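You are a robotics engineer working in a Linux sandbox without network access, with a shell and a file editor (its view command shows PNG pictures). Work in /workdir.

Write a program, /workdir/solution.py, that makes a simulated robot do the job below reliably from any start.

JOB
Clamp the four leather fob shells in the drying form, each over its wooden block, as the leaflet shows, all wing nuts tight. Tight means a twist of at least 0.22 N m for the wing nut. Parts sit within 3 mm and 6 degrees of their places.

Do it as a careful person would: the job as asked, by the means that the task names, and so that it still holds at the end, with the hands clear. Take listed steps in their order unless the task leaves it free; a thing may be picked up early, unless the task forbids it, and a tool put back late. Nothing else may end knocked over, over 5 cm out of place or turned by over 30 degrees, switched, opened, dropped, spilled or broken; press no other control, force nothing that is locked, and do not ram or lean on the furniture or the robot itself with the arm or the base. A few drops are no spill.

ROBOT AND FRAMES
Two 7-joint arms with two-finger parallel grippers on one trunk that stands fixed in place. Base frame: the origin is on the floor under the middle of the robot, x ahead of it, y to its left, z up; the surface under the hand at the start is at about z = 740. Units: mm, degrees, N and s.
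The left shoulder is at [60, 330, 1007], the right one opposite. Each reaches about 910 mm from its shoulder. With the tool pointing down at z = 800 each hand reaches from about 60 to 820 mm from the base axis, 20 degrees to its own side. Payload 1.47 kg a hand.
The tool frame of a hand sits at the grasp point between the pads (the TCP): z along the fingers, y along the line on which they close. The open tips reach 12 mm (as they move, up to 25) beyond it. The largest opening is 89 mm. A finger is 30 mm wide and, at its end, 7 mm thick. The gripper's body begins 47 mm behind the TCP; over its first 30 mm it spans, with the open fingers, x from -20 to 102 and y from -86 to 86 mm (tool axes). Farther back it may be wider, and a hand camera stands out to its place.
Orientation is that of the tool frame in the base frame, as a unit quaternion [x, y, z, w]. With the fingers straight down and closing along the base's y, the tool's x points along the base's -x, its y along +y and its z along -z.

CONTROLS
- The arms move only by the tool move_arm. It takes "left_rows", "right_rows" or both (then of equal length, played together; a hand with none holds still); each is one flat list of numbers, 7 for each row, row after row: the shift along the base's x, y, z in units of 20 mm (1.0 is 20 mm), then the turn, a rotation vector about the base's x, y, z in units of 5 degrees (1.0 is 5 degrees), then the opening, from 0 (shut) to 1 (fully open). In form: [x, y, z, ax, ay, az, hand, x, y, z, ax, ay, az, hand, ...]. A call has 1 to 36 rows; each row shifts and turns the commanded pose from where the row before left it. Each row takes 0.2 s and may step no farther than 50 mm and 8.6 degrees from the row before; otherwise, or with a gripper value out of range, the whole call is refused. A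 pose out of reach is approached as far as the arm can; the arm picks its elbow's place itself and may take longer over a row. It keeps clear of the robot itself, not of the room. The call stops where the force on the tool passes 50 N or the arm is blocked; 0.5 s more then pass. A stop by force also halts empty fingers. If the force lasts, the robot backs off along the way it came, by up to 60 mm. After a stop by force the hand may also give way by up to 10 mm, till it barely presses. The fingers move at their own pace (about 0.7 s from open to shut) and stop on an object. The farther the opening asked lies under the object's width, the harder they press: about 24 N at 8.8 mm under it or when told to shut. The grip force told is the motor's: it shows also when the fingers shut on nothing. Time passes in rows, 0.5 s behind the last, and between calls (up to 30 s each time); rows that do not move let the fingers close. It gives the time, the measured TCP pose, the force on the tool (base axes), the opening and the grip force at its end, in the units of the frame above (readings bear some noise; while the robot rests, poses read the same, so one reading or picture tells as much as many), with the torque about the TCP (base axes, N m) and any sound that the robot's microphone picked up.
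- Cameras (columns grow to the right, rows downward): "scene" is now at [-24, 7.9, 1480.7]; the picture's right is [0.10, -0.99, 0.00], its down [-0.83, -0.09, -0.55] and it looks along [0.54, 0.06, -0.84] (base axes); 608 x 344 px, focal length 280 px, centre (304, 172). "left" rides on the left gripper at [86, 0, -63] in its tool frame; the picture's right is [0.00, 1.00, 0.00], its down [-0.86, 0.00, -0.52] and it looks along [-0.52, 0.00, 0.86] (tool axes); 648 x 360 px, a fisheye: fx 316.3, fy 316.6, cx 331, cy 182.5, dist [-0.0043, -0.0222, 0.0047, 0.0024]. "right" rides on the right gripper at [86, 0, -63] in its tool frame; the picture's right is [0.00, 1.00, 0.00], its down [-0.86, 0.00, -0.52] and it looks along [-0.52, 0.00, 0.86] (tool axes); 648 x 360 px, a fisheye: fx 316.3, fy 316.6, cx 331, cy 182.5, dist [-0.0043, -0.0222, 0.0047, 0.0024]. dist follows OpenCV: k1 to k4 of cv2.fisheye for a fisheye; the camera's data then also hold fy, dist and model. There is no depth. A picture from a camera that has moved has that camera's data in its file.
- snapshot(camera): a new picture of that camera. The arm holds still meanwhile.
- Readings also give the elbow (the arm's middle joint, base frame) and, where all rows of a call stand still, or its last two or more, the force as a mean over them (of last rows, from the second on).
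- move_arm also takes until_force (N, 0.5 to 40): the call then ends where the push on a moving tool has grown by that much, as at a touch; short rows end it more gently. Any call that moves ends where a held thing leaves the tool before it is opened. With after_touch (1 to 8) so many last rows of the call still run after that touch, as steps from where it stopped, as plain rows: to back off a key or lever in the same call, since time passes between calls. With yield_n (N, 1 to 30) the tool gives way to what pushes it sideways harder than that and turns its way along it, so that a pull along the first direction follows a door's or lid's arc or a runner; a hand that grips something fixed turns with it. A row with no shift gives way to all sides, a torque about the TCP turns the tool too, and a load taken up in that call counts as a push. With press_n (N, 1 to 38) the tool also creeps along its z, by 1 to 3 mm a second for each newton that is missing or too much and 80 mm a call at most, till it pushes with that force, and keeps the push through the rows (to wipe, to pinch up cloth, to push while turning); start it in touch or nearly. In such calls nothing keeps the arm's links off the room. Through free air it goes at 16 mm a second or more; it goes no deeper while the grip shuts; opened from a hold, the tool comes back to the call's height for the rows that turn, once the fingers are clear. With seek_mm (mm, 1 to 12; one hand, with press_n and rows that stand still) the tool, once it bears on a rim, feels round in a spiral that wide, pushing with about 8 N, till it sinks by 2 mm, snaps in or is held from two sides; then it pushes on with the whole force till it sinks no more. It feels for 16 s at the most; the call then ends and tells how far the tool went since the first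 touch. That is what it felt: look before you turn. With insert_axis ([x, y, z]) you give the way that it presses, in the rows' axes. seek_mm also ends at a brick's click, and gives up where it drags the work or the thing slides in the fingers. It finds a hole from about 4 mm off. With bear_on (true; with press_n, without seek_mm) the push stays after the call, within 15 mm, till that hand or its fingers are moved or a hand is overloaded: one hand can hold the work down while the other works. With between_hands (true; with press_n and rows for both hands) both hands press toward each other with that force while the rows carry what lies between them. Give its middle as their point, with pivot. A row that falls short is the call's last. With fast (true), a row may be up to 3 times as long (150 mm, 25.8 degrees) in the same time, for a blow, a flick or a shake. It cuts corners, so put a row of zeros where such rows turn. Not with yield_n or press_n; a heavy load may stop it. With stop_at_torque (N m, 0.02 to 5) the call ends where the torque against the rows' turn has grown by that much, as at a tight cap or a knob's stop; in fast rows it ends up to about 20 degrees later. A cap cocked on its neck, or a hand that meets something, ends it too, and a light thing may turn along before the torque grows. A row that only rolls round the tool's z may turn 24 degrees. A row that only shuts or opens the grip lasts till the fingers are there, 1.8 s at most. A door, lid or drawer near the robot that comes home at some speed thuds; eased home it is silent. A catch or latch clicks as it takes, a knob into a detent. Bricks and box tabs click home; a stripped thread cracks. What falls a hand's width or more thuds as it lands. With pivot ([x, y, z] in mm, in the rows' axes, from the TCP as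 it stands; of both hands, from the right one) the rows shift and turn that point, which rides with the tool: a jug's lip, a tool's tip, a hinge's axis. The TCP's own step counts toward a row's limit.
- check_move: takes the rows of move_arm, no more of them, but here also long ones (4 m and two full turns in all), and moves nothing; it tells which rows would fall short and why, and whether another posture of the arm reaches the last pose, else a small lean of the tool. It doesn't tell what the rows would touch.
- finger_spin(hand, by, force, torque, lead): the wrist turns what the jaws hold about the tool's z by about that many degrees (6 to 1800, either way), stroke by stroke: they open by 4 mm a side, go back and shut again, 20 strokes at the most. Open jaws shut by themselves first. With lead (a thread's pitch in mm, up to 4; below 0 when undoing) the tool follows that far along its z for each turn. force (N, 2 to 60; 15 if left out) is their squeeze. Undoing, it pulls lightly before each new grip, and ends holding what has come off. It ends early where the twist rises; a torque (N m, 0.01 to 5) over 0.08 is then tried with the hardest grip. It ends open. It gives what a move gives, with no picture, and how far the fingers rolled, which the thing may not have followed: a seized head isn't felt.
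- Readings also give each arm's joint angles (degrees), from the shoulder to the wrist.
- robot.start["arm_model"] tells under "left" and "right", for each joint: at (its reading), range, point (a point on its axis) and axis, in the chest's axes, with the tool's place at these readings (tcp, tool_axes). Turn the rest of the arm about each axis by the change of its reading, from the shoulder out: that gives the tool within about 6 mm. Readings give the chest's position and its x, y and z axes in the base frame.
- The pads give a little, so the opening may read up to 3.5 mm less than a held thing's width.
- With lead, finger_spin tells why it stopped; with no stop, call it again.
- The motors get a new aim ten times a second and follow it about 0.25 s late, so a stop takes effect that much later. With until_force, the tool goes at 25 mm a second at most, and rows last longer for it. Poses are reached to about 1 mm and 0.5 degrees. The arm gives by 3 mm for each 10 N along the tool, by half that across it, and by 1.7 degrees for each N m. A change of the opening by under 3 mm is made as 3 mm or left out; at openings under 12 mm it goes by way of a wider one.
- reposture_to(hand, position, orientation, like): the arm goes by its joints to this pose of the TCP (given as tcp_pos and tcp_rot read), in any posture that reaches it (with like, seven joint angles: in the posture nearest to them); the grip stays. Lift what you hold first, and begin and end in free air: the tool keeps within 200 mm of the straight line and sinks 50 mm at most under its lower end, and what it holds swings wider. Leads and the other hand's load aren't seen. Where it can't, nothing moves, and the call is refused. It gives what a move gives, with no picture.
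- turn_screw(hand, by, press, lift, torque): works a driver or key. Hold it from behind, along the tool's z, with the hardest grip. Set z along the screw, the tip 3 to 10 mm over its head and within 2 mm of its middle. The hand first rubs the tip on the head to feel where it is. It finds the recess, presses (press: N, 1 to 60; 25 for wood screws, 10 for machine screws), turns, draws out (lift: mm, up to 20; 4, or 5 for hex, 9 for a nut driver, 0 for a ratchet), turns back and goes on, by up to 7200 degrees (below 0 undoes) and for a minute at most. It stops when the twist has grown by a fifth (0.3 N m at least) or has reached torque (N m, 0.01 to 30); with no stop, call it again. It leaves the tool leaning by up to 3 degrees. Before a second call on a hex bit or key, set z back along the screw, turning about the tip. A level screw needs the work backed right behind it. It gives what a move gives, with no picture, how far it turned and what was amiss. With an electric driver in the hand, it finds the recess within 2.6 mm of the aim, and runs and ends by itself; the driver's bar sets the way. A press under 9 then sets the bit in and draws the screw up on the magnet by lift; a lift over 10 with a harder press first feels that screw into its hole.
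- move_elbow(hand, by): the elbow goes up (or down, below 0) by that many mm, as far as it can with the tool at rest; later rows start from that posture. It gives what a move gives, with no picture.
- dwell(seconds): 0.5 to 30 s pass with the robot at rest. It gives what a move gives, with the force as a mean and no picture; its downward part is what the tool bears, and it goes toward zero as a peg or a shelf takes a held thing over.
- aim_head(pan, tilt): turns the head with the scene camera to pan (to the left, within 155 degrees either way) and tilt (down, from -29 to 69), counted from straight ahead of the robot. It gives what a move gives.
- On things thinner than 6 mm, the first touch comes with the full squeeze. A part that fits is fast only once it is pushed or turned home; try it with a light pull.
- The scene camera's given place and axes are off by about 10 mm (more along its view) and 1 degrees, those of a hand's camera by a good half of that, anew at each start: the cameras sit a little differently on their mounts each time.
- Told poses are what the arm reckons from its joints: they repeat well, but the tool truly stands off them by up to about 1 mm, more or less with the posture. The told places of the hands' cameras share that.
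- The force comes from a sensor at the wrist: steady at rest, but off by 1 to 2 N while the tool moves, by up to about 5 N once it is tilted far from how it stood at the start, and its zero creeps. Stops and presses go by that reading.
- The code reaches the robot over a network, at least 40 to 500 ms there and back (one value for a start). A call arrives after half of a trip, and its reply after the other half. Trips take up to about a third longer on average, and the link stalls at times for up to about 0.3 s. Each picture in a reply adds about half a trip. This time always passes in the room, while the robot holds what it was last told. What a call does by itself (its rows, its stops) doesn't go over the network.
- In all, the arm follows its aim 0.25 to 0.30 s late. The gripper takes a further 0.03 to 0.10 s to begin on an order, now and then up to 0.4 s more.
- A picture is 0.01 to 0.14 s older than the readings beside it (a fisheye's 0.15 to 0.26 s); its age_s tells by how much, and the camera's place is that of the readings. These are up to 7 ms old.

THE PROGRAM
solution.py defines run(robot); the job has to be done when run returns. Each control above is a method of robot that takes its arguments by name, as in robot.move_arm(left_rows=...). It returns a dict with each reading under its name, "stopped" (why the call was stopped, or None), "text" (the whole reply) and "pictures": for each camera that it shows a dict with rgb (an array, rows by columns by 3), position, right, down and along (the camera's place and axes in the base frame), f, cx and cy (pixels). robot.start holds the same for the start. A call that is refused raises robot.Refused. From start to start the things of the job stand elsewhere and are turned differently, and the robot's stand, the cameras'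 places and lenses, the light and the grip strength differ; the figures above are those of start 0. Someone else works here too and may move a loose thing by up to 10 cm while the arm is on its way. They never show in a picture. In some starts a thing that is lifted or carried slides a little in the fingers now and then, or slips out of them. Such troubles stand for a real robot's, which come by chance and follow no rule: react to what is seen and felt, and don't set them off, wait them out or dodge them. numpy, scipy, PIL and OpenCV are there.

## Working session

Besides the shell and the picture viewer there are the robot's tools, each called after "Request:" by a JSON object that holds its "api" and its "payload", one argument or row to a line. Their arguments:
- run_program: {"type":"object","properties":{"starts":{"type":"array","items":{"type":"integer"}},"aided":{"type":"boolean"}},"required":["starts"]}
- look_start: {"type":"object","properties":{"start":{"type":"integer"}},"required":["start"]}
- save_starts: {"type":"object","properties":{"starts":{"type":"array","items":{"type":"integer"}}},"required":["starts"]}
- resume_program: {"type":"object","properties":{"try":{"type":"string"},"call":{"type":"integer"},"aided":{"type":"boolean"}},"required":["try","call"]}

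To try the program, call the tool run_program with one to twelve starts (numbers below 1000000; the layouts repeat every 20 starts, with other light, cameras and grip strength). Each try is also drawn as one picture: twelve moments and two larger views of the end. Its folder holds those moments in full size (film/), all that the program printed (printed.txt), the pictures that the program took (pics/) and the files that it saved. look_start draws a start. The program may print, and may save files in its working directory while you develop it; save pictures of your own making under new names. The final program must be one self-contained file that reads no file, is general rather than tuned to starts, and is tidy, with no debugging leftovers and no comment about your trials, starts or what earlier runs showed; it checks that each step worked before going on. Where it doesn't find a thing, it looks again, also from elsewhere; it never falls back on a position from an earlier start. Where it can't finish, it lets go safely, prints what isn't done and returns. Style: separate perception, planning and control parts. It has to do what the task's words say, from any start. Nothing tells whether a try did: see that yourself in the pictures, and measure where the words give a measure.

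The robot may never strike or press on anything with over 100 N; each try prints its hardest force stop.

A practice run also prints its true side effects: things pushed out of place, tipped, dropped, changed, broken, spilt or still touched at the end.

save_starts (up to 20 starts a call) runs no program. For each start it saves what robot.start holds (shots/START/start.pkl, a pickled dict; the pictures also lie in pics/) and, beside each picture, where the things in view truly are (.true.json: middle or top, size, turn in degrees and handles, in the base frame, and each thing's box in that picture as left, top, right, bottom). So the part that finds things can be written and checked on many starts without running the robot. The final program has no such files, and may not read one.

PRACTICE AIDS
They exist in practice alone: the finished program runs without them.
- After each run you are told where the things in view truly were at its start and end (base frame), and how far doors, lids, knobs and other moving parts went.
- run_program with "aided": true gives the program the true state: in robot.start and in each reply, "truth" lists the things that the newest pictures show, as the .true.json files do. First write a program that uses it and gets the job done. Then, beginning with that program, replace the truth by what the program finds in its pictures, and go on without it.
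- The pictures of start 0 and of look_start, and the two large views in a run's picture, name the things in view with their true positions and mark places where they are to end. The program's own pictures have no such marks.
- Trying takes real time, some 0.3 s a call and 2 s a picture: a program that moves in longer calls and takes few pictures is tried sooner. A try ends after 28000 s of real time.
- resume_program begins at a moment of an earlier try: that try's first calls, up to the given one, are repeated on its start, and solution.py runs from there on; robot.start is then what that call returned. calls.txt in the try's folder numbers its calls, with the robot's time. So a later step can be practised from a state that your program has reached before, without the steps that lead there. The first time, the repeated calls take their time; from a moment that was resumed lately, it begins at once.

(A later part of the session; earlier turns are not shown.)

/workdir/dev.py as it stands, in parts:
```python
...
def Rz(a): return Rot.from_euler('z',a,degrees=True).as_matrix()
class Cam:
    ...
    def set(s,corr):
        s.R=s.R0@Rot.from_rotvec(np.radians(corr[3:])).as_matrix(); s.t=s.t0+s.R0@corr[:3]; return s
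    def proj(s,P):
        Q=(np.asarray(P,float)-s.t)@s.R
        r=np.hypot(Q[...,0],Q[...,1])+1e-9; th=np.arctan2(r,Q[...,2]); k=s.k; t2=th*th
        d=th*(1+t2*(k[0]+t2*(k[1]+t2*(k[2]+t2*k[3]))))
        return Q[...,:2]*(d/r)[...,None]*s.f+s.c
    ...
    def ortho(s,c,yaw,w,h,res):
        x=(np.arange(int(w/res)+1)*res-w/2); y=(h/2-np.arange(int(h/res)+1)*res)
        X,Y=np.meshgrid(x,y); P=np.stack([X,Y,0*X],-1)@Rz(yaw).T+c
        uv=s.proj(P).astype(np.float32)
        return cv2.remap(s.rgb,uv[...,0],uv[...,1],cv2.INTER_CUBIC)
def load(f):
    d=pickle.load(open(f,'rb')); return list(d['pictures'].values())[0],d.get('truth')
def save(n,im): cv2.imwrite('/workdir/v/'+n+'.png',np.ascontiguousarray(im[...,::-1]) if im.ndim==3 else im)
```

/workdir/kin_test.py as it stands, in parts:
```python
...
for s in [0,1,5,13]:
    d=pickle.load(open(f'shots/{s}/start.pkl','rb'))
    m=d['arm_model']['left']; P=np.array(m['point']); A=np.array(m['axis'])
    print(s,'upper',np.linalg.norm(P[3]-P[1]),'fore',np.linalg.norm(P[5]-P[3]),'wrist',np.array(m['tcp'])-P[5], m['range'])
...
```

View /workdir/v/a.png

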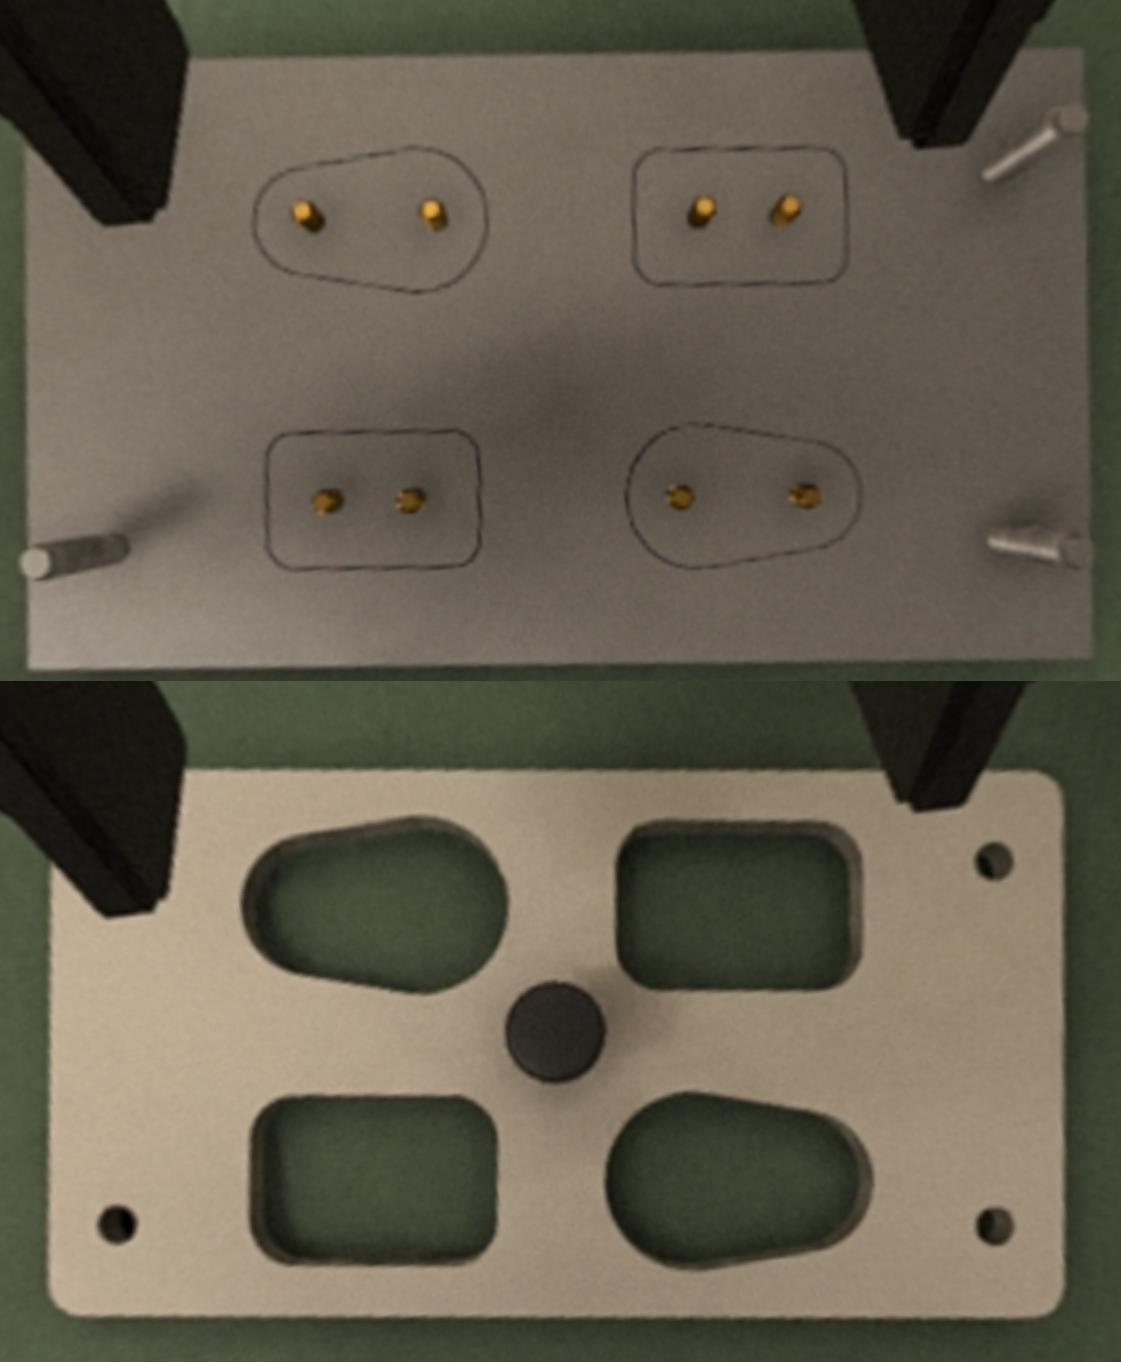

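```bash
cd /workdir; cat >> dev.py <<'EOF'
def arc_outline(circles,step=2.):
    """convex hull of circles (x,y,r) given counter-clockwise -> points, outward normals"""
    C=np.array(circles,float); n=len(C); P=[];N=[]
    if n==1:
        a=np.linspace(0,2*np.pi,max(12,int(2*np.pi*C[0,2]/step)),endpoint=False); N=np.c_[np.cos(a),np.sin(a)]; return C[0,:2]+C[0,2]*N,N
    ang=[]
    for i in range(n):
        a,b=C[i],C[(i+1)%n]; d=b[:2]-a[:2]; L=np.linalg.norm(d)
        ang.append(np.arctan2(d[1],d[0])-np.arccos((a[2]-b[2])/L))
    return C,ang
def outline(circles,na=8,nl=12):
    if len(circles)==1:
        C=np.array(circles[0],float); a=np.linspace(0,2*np.pi,na*2,endpoint=False); N=np.c_[np.cos(a),np.sin(a)]; return C[:2]+C[2]*N,N
    C,ang=arc_outline(circles); n=len(C); P=[];N=[]
    for i in range(n):
        a0=ang[i-1]; a1=a0+(ang[i]-a0)%(2*np.pi)
        a=a0+(a1-a0)*(np.arange(na)+.5)/na; nn=np.c_[np.cos(a),np.sin(a)]
        if C[i,2]>0.01: P.append(C[i,:2]+C[i,2]*nn); N.append(nn)
        e=np.array([np.cos(a1),np.sin(a1)]); j=(i+1)%n; t=((np.arange(nl)+.5)/nl)[:,None]
        P.append((C[i,:2]+C[i,2]*e)*(1-t)+(C[j,:2]+C[j,2]*e)*t); N.append(np.tile(e,(nl,1)))
    return np.vstack(P),np.vstack(N)
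def rrect(l,w,r,cx=0,cy=0): return [(cx+i*(l/2-r),cy+j*(w/2-r),r) for i,j in((1,1),(-1,1),(-1,-1),(1,-1))]
def sample(im,uv):
    uv=uv.astype(np.float32); return cv2.remap(im,uv[...,0],uv[...,1],cv2.INTER_CUBIC,borderMode=cv2.BORDER_REPLICATE)
def finger_mask(rgb):
    g=cv2.GaussianBlur(rgb,(0,0),1.5).max(2); m=(g<45).astype(np.uint8)
    n,l=cv2.connectedComponents(m); keep=set(l[-1])|set(l[:,0])|set(l[:,-1]); keep.discard(0)
    return cv2.dilate(np.isin(l,list(keep)).astype(np.uint8),np.ones((11,11)))
EOF
cat > t2.py <<'EOF'
from dev import *
from scipy.optimize import least_squares
D='runs/003_start0/'
cams=[Cam(load(D+f'c_{k:02d}.pkl')[0]) for k in range(16)]
par=dict(c0=0,c1=0,c2=0,c3=0,c4=0,c5=0,bx=544,by=-43,bz=752,ba=-95,fx=330,fy=-26,fz=748,fa=-97,
 hx=108,hy=45,hr=4.6,sx=45,sy=34,wl=60.5,ww=41.5,wr=10,ox1=34,or1=21.5,ox2=60,or2=17,oy=34,fr=8,
 lsx=45,lsy=34,ll=52.5,lw=34,lr=7,lx1=34,lr1=18,lx2=60,lr2=13,loy=34,bias=0,u0=0,v0=0,fs=0)
names=list(par)
def curves(p,which):
    out=[]
    def add(c,kind,sg=1,**k):
        P,N=outline(c,**k); out.append((P,N*sg,kind))
    if which==0:
        add(rrect(260,150,0),'plate',nl=30)
        for s in(1,-1):
            add(rrect(p['ll'],p['lw'],p['lr'],s*p['lsx'],s*p['lsy']),'line',na=4)
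            add([(s*p['lx1'],-s*p['loy'],p['lr1']),(s*p['lx2'],-s*p['loy'],p['lr2'])],'line',na=14)
        t=[p['bx'],p['by'],p['bz']]; a=p['ba']
    else:
        add(rrect(250,135,p['fr']),'edge',nl=30,na=3)
        for s in(1,-1):
            add(rrect(p['wl'],p['ww'],p['wr'],s*p['sx'],s*p['sy']),'edge',-1,na=4)
            add([(s*p['ox1'],-s*p['oy'],p['or1']),(s*p['ox2'],-s*p['oy'],p['or2'])],'edge',-1,na=14)
            for j in(1,-1): add([(s*p['hx'],j*p['hy'],p['hr'])],'edge',-1)
        t=[p['fx'],p['fy'],p['fz']]; a=p['fa']
    P=np.vstack([o[0] for o in out]); N=np.vstack([o[1] for o in out]); K=np.concatenate([[o[2]]*len(o[0]) for o in out])
    R=Rz(a)[:,:2]; return P@R.T+t,N@R.T,K
G=[cv2.GaussianBlur(c.rgb.astype(np.float32).mean(2),(0,0),.7) for c in cams]; M=[finger_mask(c.rgb) for c in cams]
f0=cams[0].f.copy(); c0=cams[0].c.copy()
def setc(p):
    for c in cams: c.set(np.array([p[f'c{i}'] for i in range(6)],float)); c.f=f0*(1+p['fs']/100); c.c=c0+[p['u0'],p['v0']]
import sys
for it,w in enumerate([14,10,6,4,3,3,3]):
    setc(par); obs=[]
    for k,c in enumerate(cams):
        P,N,K=curves(par,k//8); uv=c.proj(P); T=c.proj(P+np.cross([0,0,1],N)*.1)-uv; n=np.c_[T[:,1],-T[:,0]]; n/=np.linalg.norm(n,axis=1)[:,None]
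        n*=np.sign(((c.proj(P+.1*N)-uv)*n).sum(1))[:,None]
        s=np.arange(-w-2,w+2.01,.25); pr=sample(G[k],uv[:,None]+s[None,:,None]*n[:,None])
        e=np.where((K=='line')[:,None],pr[:,:-16]+pr[:,16:]-2*pr[:,8:-8],pr[:,4:-12]-pr[:,12:-4])
        j=e.argmax(1); ok=(e.max(1)>8)&(uv>4).all(1)&(uv<[643,355]).all(1)&(j>0)&(j<e.shape[1]-1)
        ok&=sample(M[k].astype(np.float32),uv[:,None])[:,0]<.1
        obs.append((ok,uv+n*s[8:-8][j][:,None],n,K))
    free=names[:14] if it<2 else [n for n in names if n not in (('u0','v0','fs') if it<6 else ())]
    def res(x,det=False):
        p=dict(par); p.update(zip(free,x)); setc(p); cv=[curves(p,0),curves(p,1)]; r=[]
        for k,c in enumerate(cams):
            ok,q,n,K=obs[k]; r.append((((c.proj(cv[k//8][0])-q)*n).sum(1)+p['bias']*(K!='line'))[ok])
        return r if det else np.concatenate(r)
    o=least_squares(res,[par[n] for n in free],loss='cauchy',f_scale=1 if it<3 else .5); par.update(zip(free,o.x))
    if it>=5: print(it,{k:round(float(v),2) for k,v in par.items()}); print([round(float(np.median(abs(r))),2) for r in res(o.x,True)])
    if it==5: pickle.dump(par,open('par0.pkl','wb'))
EOF
time python3 t2.py
```

```text
5 {'c0': -0.69, 'c1': 2.59, 'c2': 0.51, 'c3': -0.5, 'c4': -0.04, 'c5': 0.32, 'bx': 543.32, 'by': -42.46, 'bz': 756.06, 'ba': -94.69, 'fx': 329.13, 'fy': -25.17, 'fz': 750.35, 'fa': -97.42, 'hx': 108.24, 'hy': 45.11, 'hr': 4.61, 'sx': 45.11, 'sy': 34.06, 'wl': 61.26, 'ww': 42.19, 'wr': 11.59, 'ox1': 34.04, 'or1': 22.06, 'ox2': 60.55, 'or2': 17.61, 'oy': 34.08, 'fr': 7.66, 'lsx': 45.24, 'lsy': 34.14, 'll': 51.9, 'lw': 33.17, 'lr': 6.94, 'lx1': 34.22, 'lr1': 17.55, 'lx2': 60.56, 'lr2': 13.16, 'loy': 34.18, 'bias': 0.04, 'u0': 0.0, 'v0': 0.0, 'fs': 0.0}
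[0.25, 0.25, 0.26, 0.03, 0.25, 0.25, 0.25, 0.25, 0.22, 0.22, 0.21, 0.22, 0.21, 0.21, 0.27, 0.21]
6 {'c0': -0.7, 'c1': 2.54, 'c2': 0.93, 'c3': -0.3, 'c4': -0.1, 'c5': 0.32, 'bx': 543.32, 'by': -42.47, 'bz': 756.09, 'ba': -94.7, 'fx': 329.13, 'fy': -25.17, 'fz': 750.38, 'fa': -97.42, 'hx': 108.25, 'hy': 45.1, 'hr': 4.62, 'sx': 45.11, 'sy': 34.05, 'wl': 61.26, 'ww': 42.19, 'wr': 11.62, 'ox1': 34.06, 'or1': 22.06, 'ox2': 60.55, 'or2': 17.61, 'oy': 34.08, 'fr': 7.69, 'lsx': 45.23, 'lsy': 34.14, 'll': 51.9, 'lw': 33.15, 'lr': 6.94, 'lx1': 34.23, 'lr1': 17.54, 'lx2': 60.54, 'lr2': 13.16, 'loy': 34.16, 'bias': 0.04, 'u0': -0.32, 'v0': -1.15, 'fs': -0.17}
[0.24, 0.25, 0.26, 0.03, 0.25, 0.25, 0.27, 0.25, 0.23, 0.19, 0.19, 0.22, 0.2, 0.21, 0.26, 0.2]
real	0m4.127s
user	0m6.725s
sys	0m0.145s
```

```bash
cd /workdir; cat > t3.py <<'EOF'
from dev import *
D='runs/003_start0/'
rows=[]
for n in ['sq','ov','ovs','sqs']:
    rows.append(np.hstack([cv2.resize(load(D+f'd_{n}{j}.pkl')[0]['rgb'][72:292,221:441],None,fx=1.6,fy=1.6,interpolation=cv2.INTER_CUBIC) for j in range(5)]))
save('a',np.vstack(rows))
rows=[]
for n in ['nut','wash','lie']:
    rows.append(np.hstack([cv2.resize(load(D+f'd_{n}{j}.pkl')[0]['rgb'][122:242,271:391],None,fx=2.6,fy=2.6,interpolation=cv2.INTER_CUBIC) for j in range(6)]))
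rows.append(np.hstack([cv2.resize(load(D+f'f_{j}.pkl')[0]['rgb'][100:360,81:581],(624,324),interpolation=cv2.INTER_CUBIC) for j in range(3)]))
rows.append(np.hstack([cv2.resize(load(D+f'f_{j}.pkl')[0]['rgb'][100:360,81:581],(624,324),interpolation=cv2.INTER_CUBIC) for j in range(3,6)]))
save('b',(255*(np.vstack(rows)/255.)**.7).astype(np.uint8))
EOF
python3 t3.py
```

```text
(no output)
```

View /workdir/v/a.png

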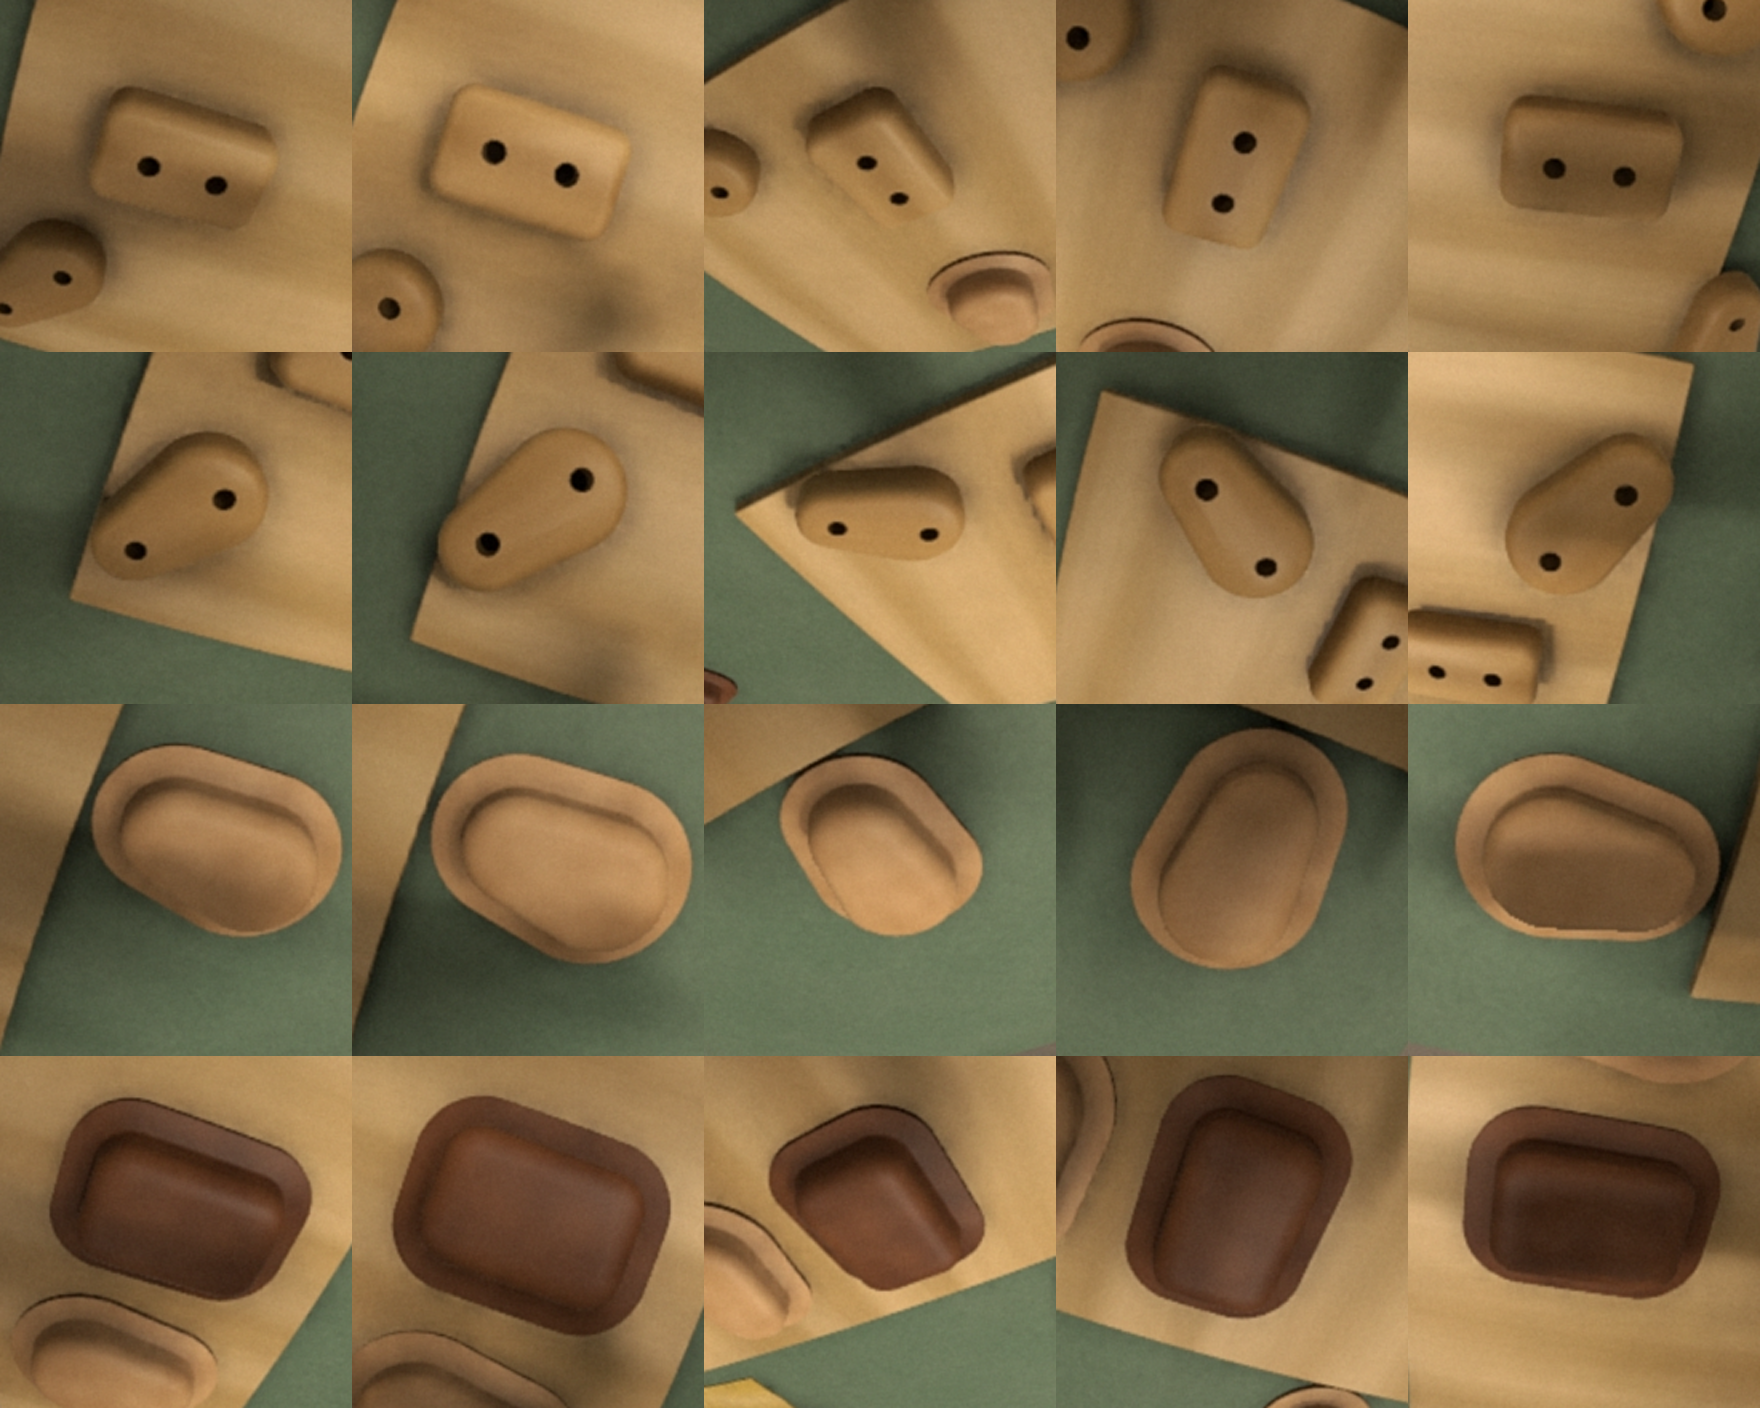

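View /workdir/v/b.png

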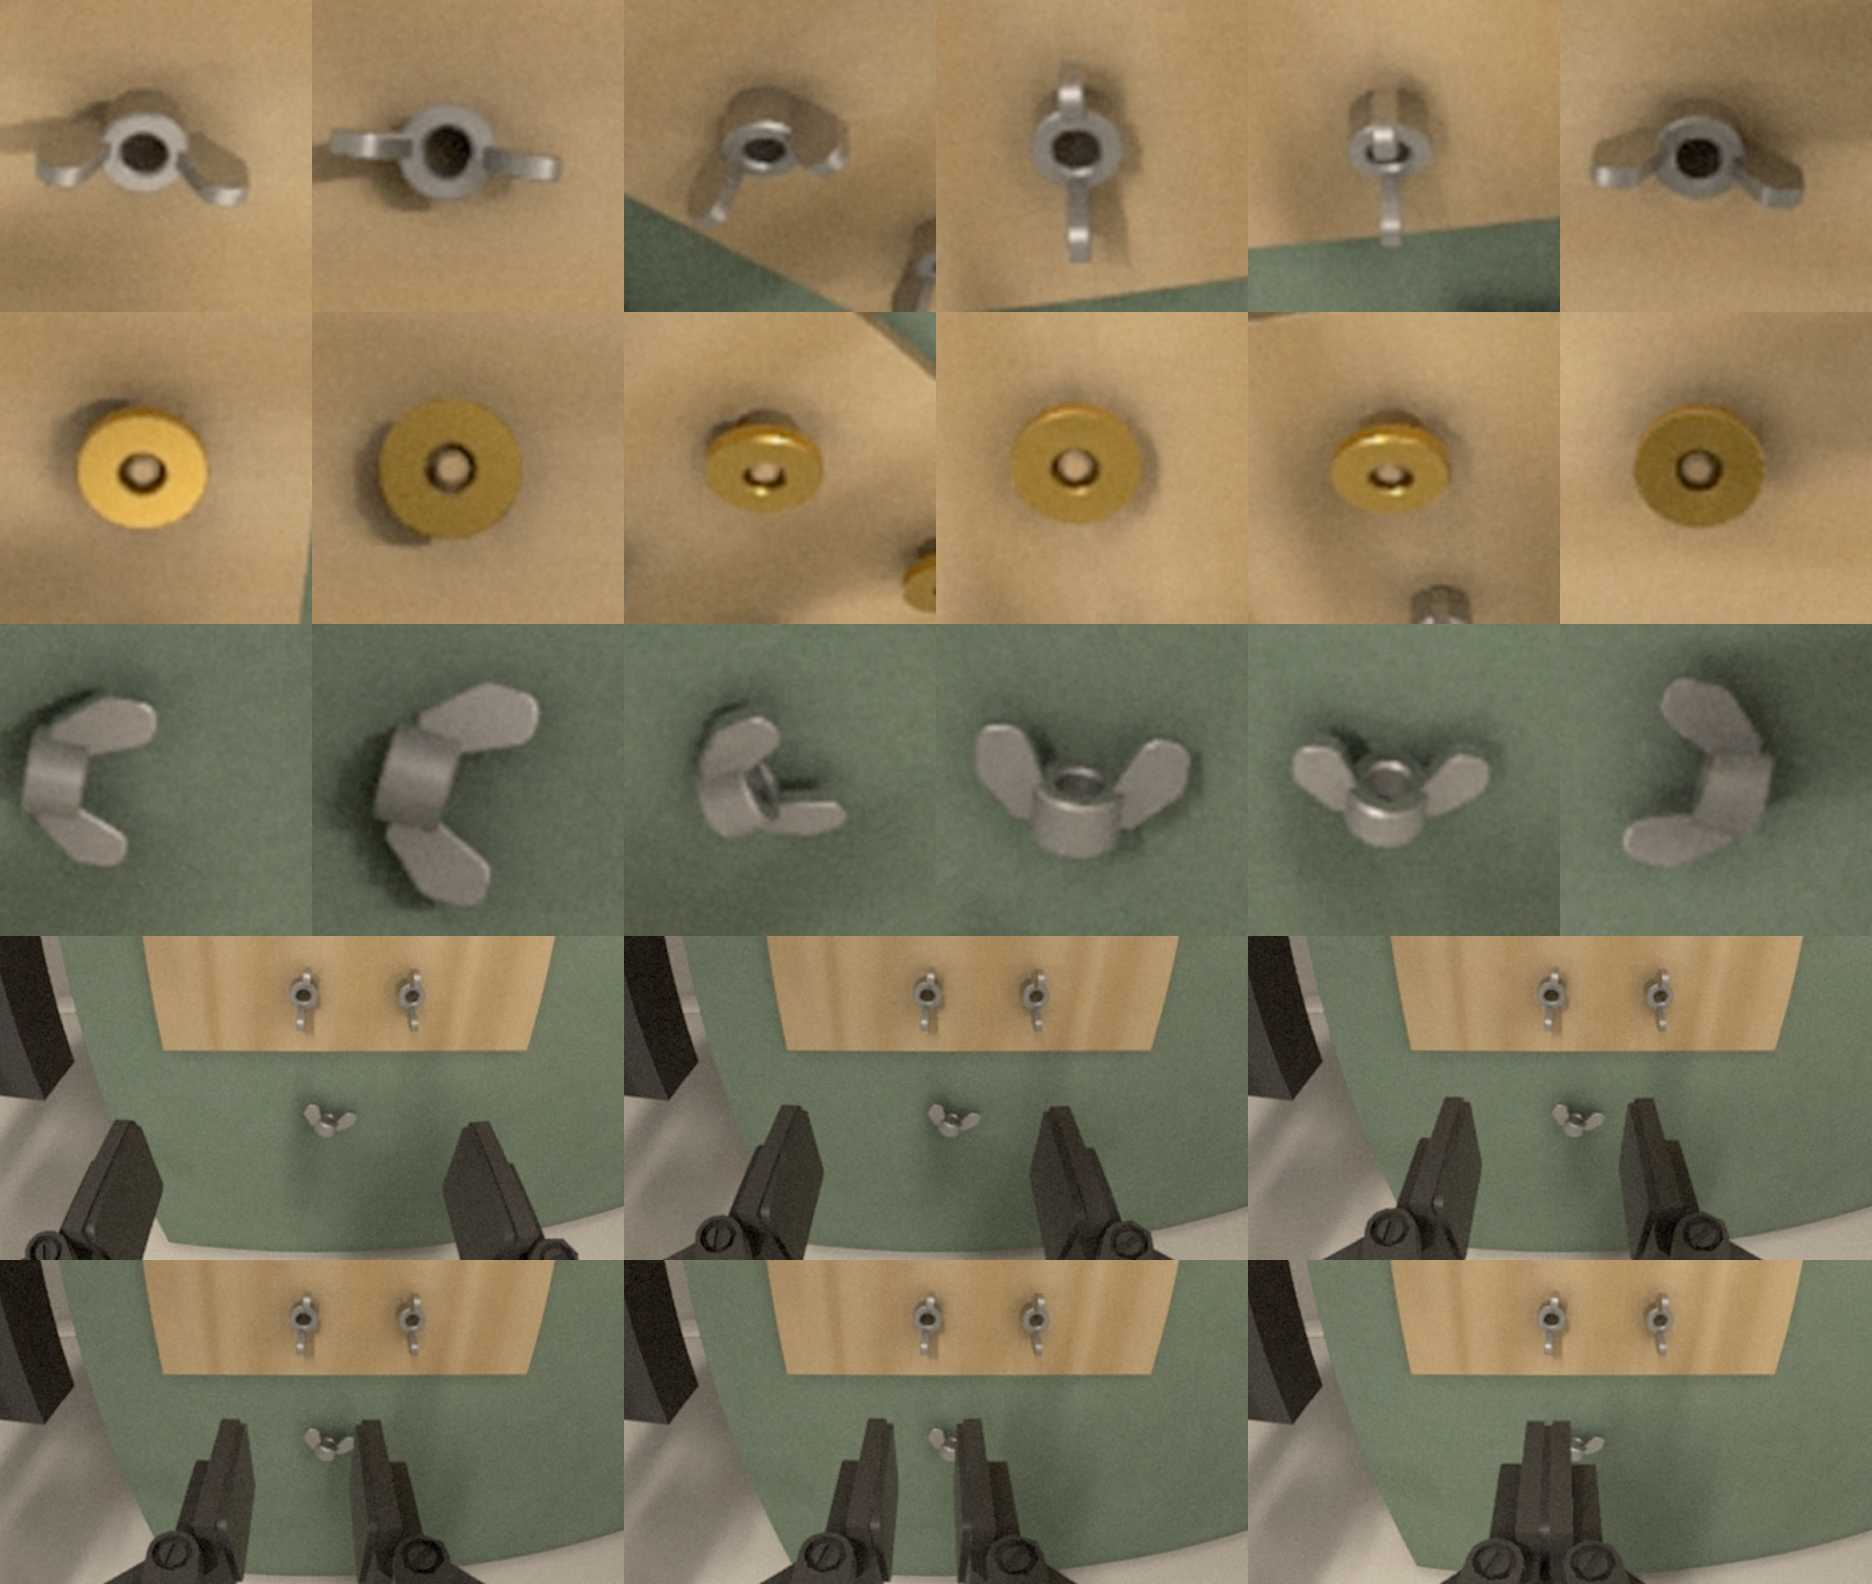

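```bash
cd /workdir; grep -n -B1 -A1 blocked runs/003_start0/printed.txt | cut -c1-330; ls runs/003_start0/film; python3 - <<'EOF'
from PIL import Image
im=Image.open('/workdir/runs/003_start0/film.png'); print(im.size)
EOF
```

```text
58-go right [ 400. -350.  900.] err [-0.4 -0.9 -1.2] [ 0.3  0.  -0. ] None [0.2, -0.1, -0.2] 88.9 [67.9, -49.7, -64.5, 145.2, -46.9, 69.8, -55.5] [] 218.5
59:go right [ 423.5 -462.   813.4] err [-3.1 12.   7.8] [-1.1 -0.2 -4.2] stopped in row 12 (right hand): the arm was blocked (forearm on something outside); the commanded pose is now the measured one [-0.1, -0.5, -0.2] 88.9 [71.3, -59.2, -85.3, 141.1, -67.5, 69.7, -146.1] [] 222.9
60-go right [ 453.8 -462.   791.8] err [-0.8 -0.3 -0.2] [0.3 0.1 0.3] None [0.0, -0.4, 0.0] 88.9 [105.5, -60.3, -105.4, 108.5, -53.0, 93.6, -157.3] [] 226.1
00_0s.png
01_16s.png
02_34s.png
03_51s.png
04_70s.png
05_87s.png
06_114s.png
07_137s.png
08_161s.png
09_191s.png
10_226s.png
11_263s.png
(1280, 1000)
```

View /workdir/runs/003_start0/film.png

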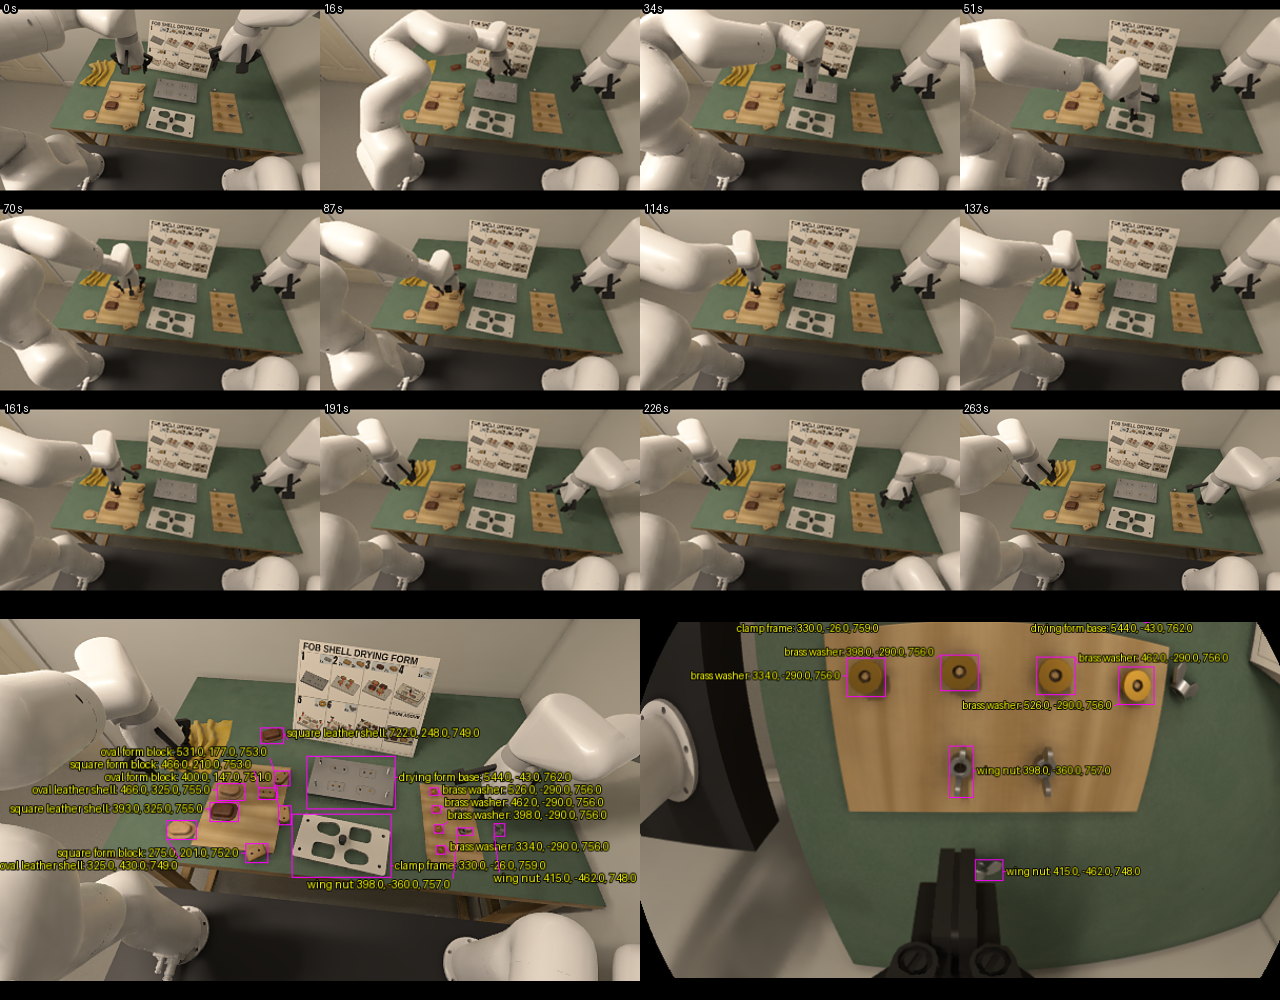

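```bash
cd /workdir; cat >> dev.py <<'EOF'
class Pin(Cam):
    def proj(s,P):
        Q=(np.asarray(P,float)-s.t)@s.R; return Q[...,:2]/Q[...,2:]*s.f+s.c
    def ray(s,uv):
        m=(np.asarray(uv,float)-s.c)/s.f; r=np.concatenate([m,np.ones_like(m[...,:1])],-1)@s.R.T; return r/np.linalg.norm(r,axis=-1,keepdims=True)
def fk(m,q):
    R=np.eye(3); t=np.zeros(3); pts=[]
    for a,p,q0,qq in zip(m['axis'],m['point'],m['at'],q):
        a=np.array(a)/np.linalg.norm(a); p=np.array(p); pts.append(R@p+t)
        r=Rot.from_rotvec(a*np.radians(qq-q0)).as_matrix(); t=R@(p-r@p)+t; R=R@r
    return np.array(pts+[R@m['tcp']+t])+[0,0,1007],R@np.array(m['tool_axes']).T
EOF
cat > t4.py <<'EOF'
from dev import *
import json
d=pickle.load(open('shots/0/start.pkl','rb')); m=d['arm_model']['right']
for q in ([71.3, -59.2, -85.3, 141.1, -67.5, 69.7, -146.1],[69.8, -60.7, -88.8, 141.9, -70.5, 68.0, -175.8],[105.5, -60.3, -105.4, 108.5, -53.0, 93.6, -157.3]): print(fk(m,q)[0].round(0).tolist())
ims=[]
for s in range(20):
    d=pickle.load(open(f'shots/{s}/start.pkl','rb')); c=Pin(d['pictures']['scene'])
    w=[t for t in json.load(open(f'shots/{s}/pics/000_scene.true.json'))['things'] if 'base' in t['name']][0]['centre']
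    im=c.ortho([600,0,740],-90,1900,1100,5)
    for y in range(-900,901,100): cv2.line(im,(190-y//5,0),(190-y//5,4 if y else 10),(255,0,0))
    for x in range(100,1101,100): cv2.line(im,(0,110-(x-600)//5),(4 if x!=500 else 12,110-(x-600)//5),(255,0,0))
    cv2.line(im,(190+130,0),(190+130,220),(255,0,0)); cv2.putText(im,str(s),(5,215),0,.6,(255,255,0),2)
    ims.append(im)
save('a',np.vstack([np.hstack(ims[i:i+4]) for i in range(0,20,4)]))
EOF
python3 t4.py
```

```text
[[60.0, -330.0, 1007.0], [60.0, -330.0, 1007.0], [-21.0, -568.0, 1157.0], [30.0, -583.0, 1161.0], [353.0, -483.0, 1069.0], [353.0, -483.0, 1069.0], [420.0, -447.0, 971.0], [420.0, -451.0, 821.0]]
[[60.0, -330.0, 1007.0], [60.0, -330.0, 1007.0], [-28.0, -570.0, 1150.0], [21.0, -587.0, 1151.0], [345.0, -497.0, 1048.0], [345.0, -497.0, 1048.0], [412.0, -462.0, 951.0], [413.0, -463.0, 801.0]]
[[60.0, -330.0, 1007.0], [60.0, -330.0, 1007.0], [128.0, -575.0, 1152.0], [179.0, -568.0, 1140.0], [507.0, -493.0, 1042.0], [507.0, -493.0, 1042.0], [524.0, -463.0, 924.0], [453.0, -463.0, 791.0]]
```

View /workdir/v/a.png

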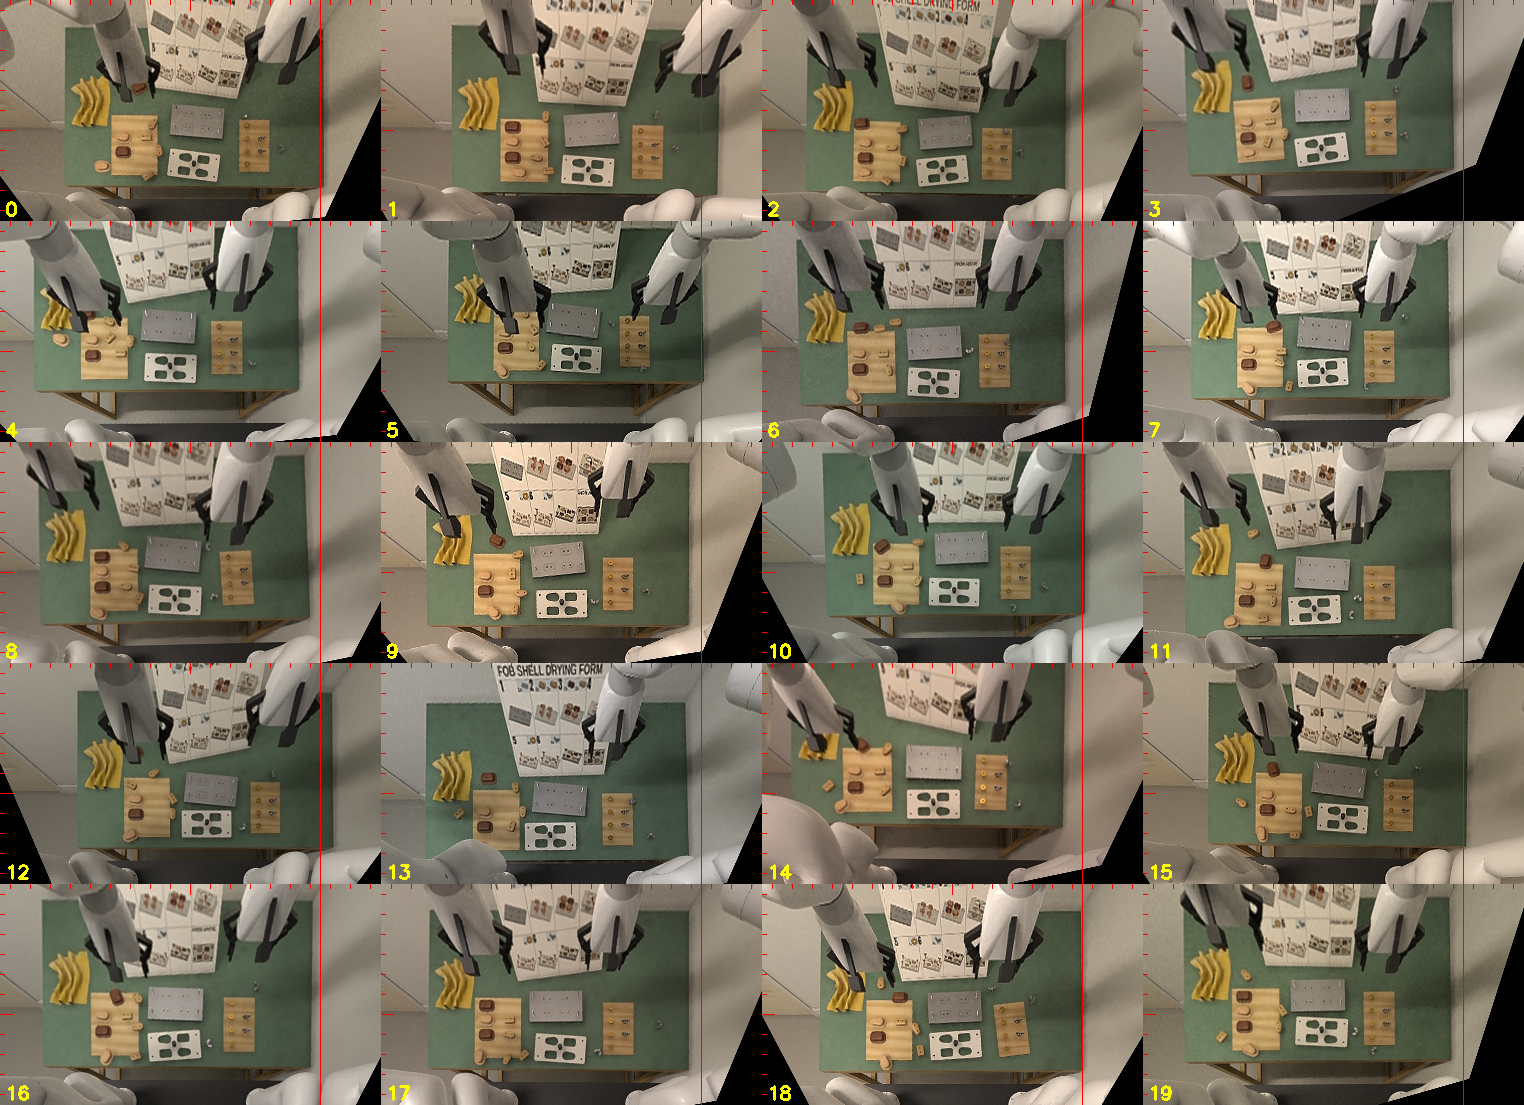

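```bash
cd /workdir; cat > t5.py <<'EOF'
from dev import *
D='runs/003_start0/'
def grid(im,w,h,res):
    im=(255*(im/255.)**.7).astype(np.uint8).copy()
    for x in np.arange(-w//2//5*5,w/2+1,5):
        for y in np.arange(-h//2//5*5,h/2+1,5): cv2.circle(im,(int((x+w/2)/res),int((h/2-y)/res)),2 if x==0 or y==0 else 1,(255,0,0),-1)
    return im
ims=[]
for n,c,a in [('d_lie1',[415,-462,748.5],164),('d_nut1',[398,-360,757],82),('d_wash1',[398,-290,758],0)]:
    ims.append(grid(Cam(load(D+n+'.pkl')[0]).ortho(c,a,50,40,.1),50,40,.1))
p=pickle.load(open('par0.pkl','rb')); corr=np.array([p[f'c{i}'] for i in range(6)])
def vert(cam,c,w,h,res):
    d=np.array(c)-cam.t; d[2]=0; d/=np.linalg.norm(d); e=np.cross(d,[0,0,1])
    x=(np.arange(int(w/res)+1)*res-w/2); y=(h/2-np.arange(int(h/res)+1)*res); X,Y=np.meshgrid(x,y)
    return sample(cam.rgb,cam.proj(X[...,None]*e+Y[...,None]*[0,0,1]+c))
B=lambda x,y,z: np.array([p['bx'],p['by'],756])+Rz(p['ba'])@[x,y,z]
F=lambda x,y,z: np.array([p['fx'],p['fy'],750])+Rz(p['fa'])@[x,y,z]
i2=[]
i2.append(grid(vert(Cam(load(D+'c_02.pkl')[0],corr),B(-108,-45,15),50,40,.1),50,40,.1))
i2.append(grid(vert(Cam(load(D+'c_02.pkl')[0],corr),B(-45,-34,15),50,40,.1),50,40,.1))
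i2.append(grid(vert(Cam(load(D+'c_10.pkl')[0],corr),F(0,0,15),50,40,.1),50,40,.1))
save('a',np.vstack([np.hstack(ims),np.hstack(i2)]))
EOF
python3 t5.py
```

```text
(no output)
```

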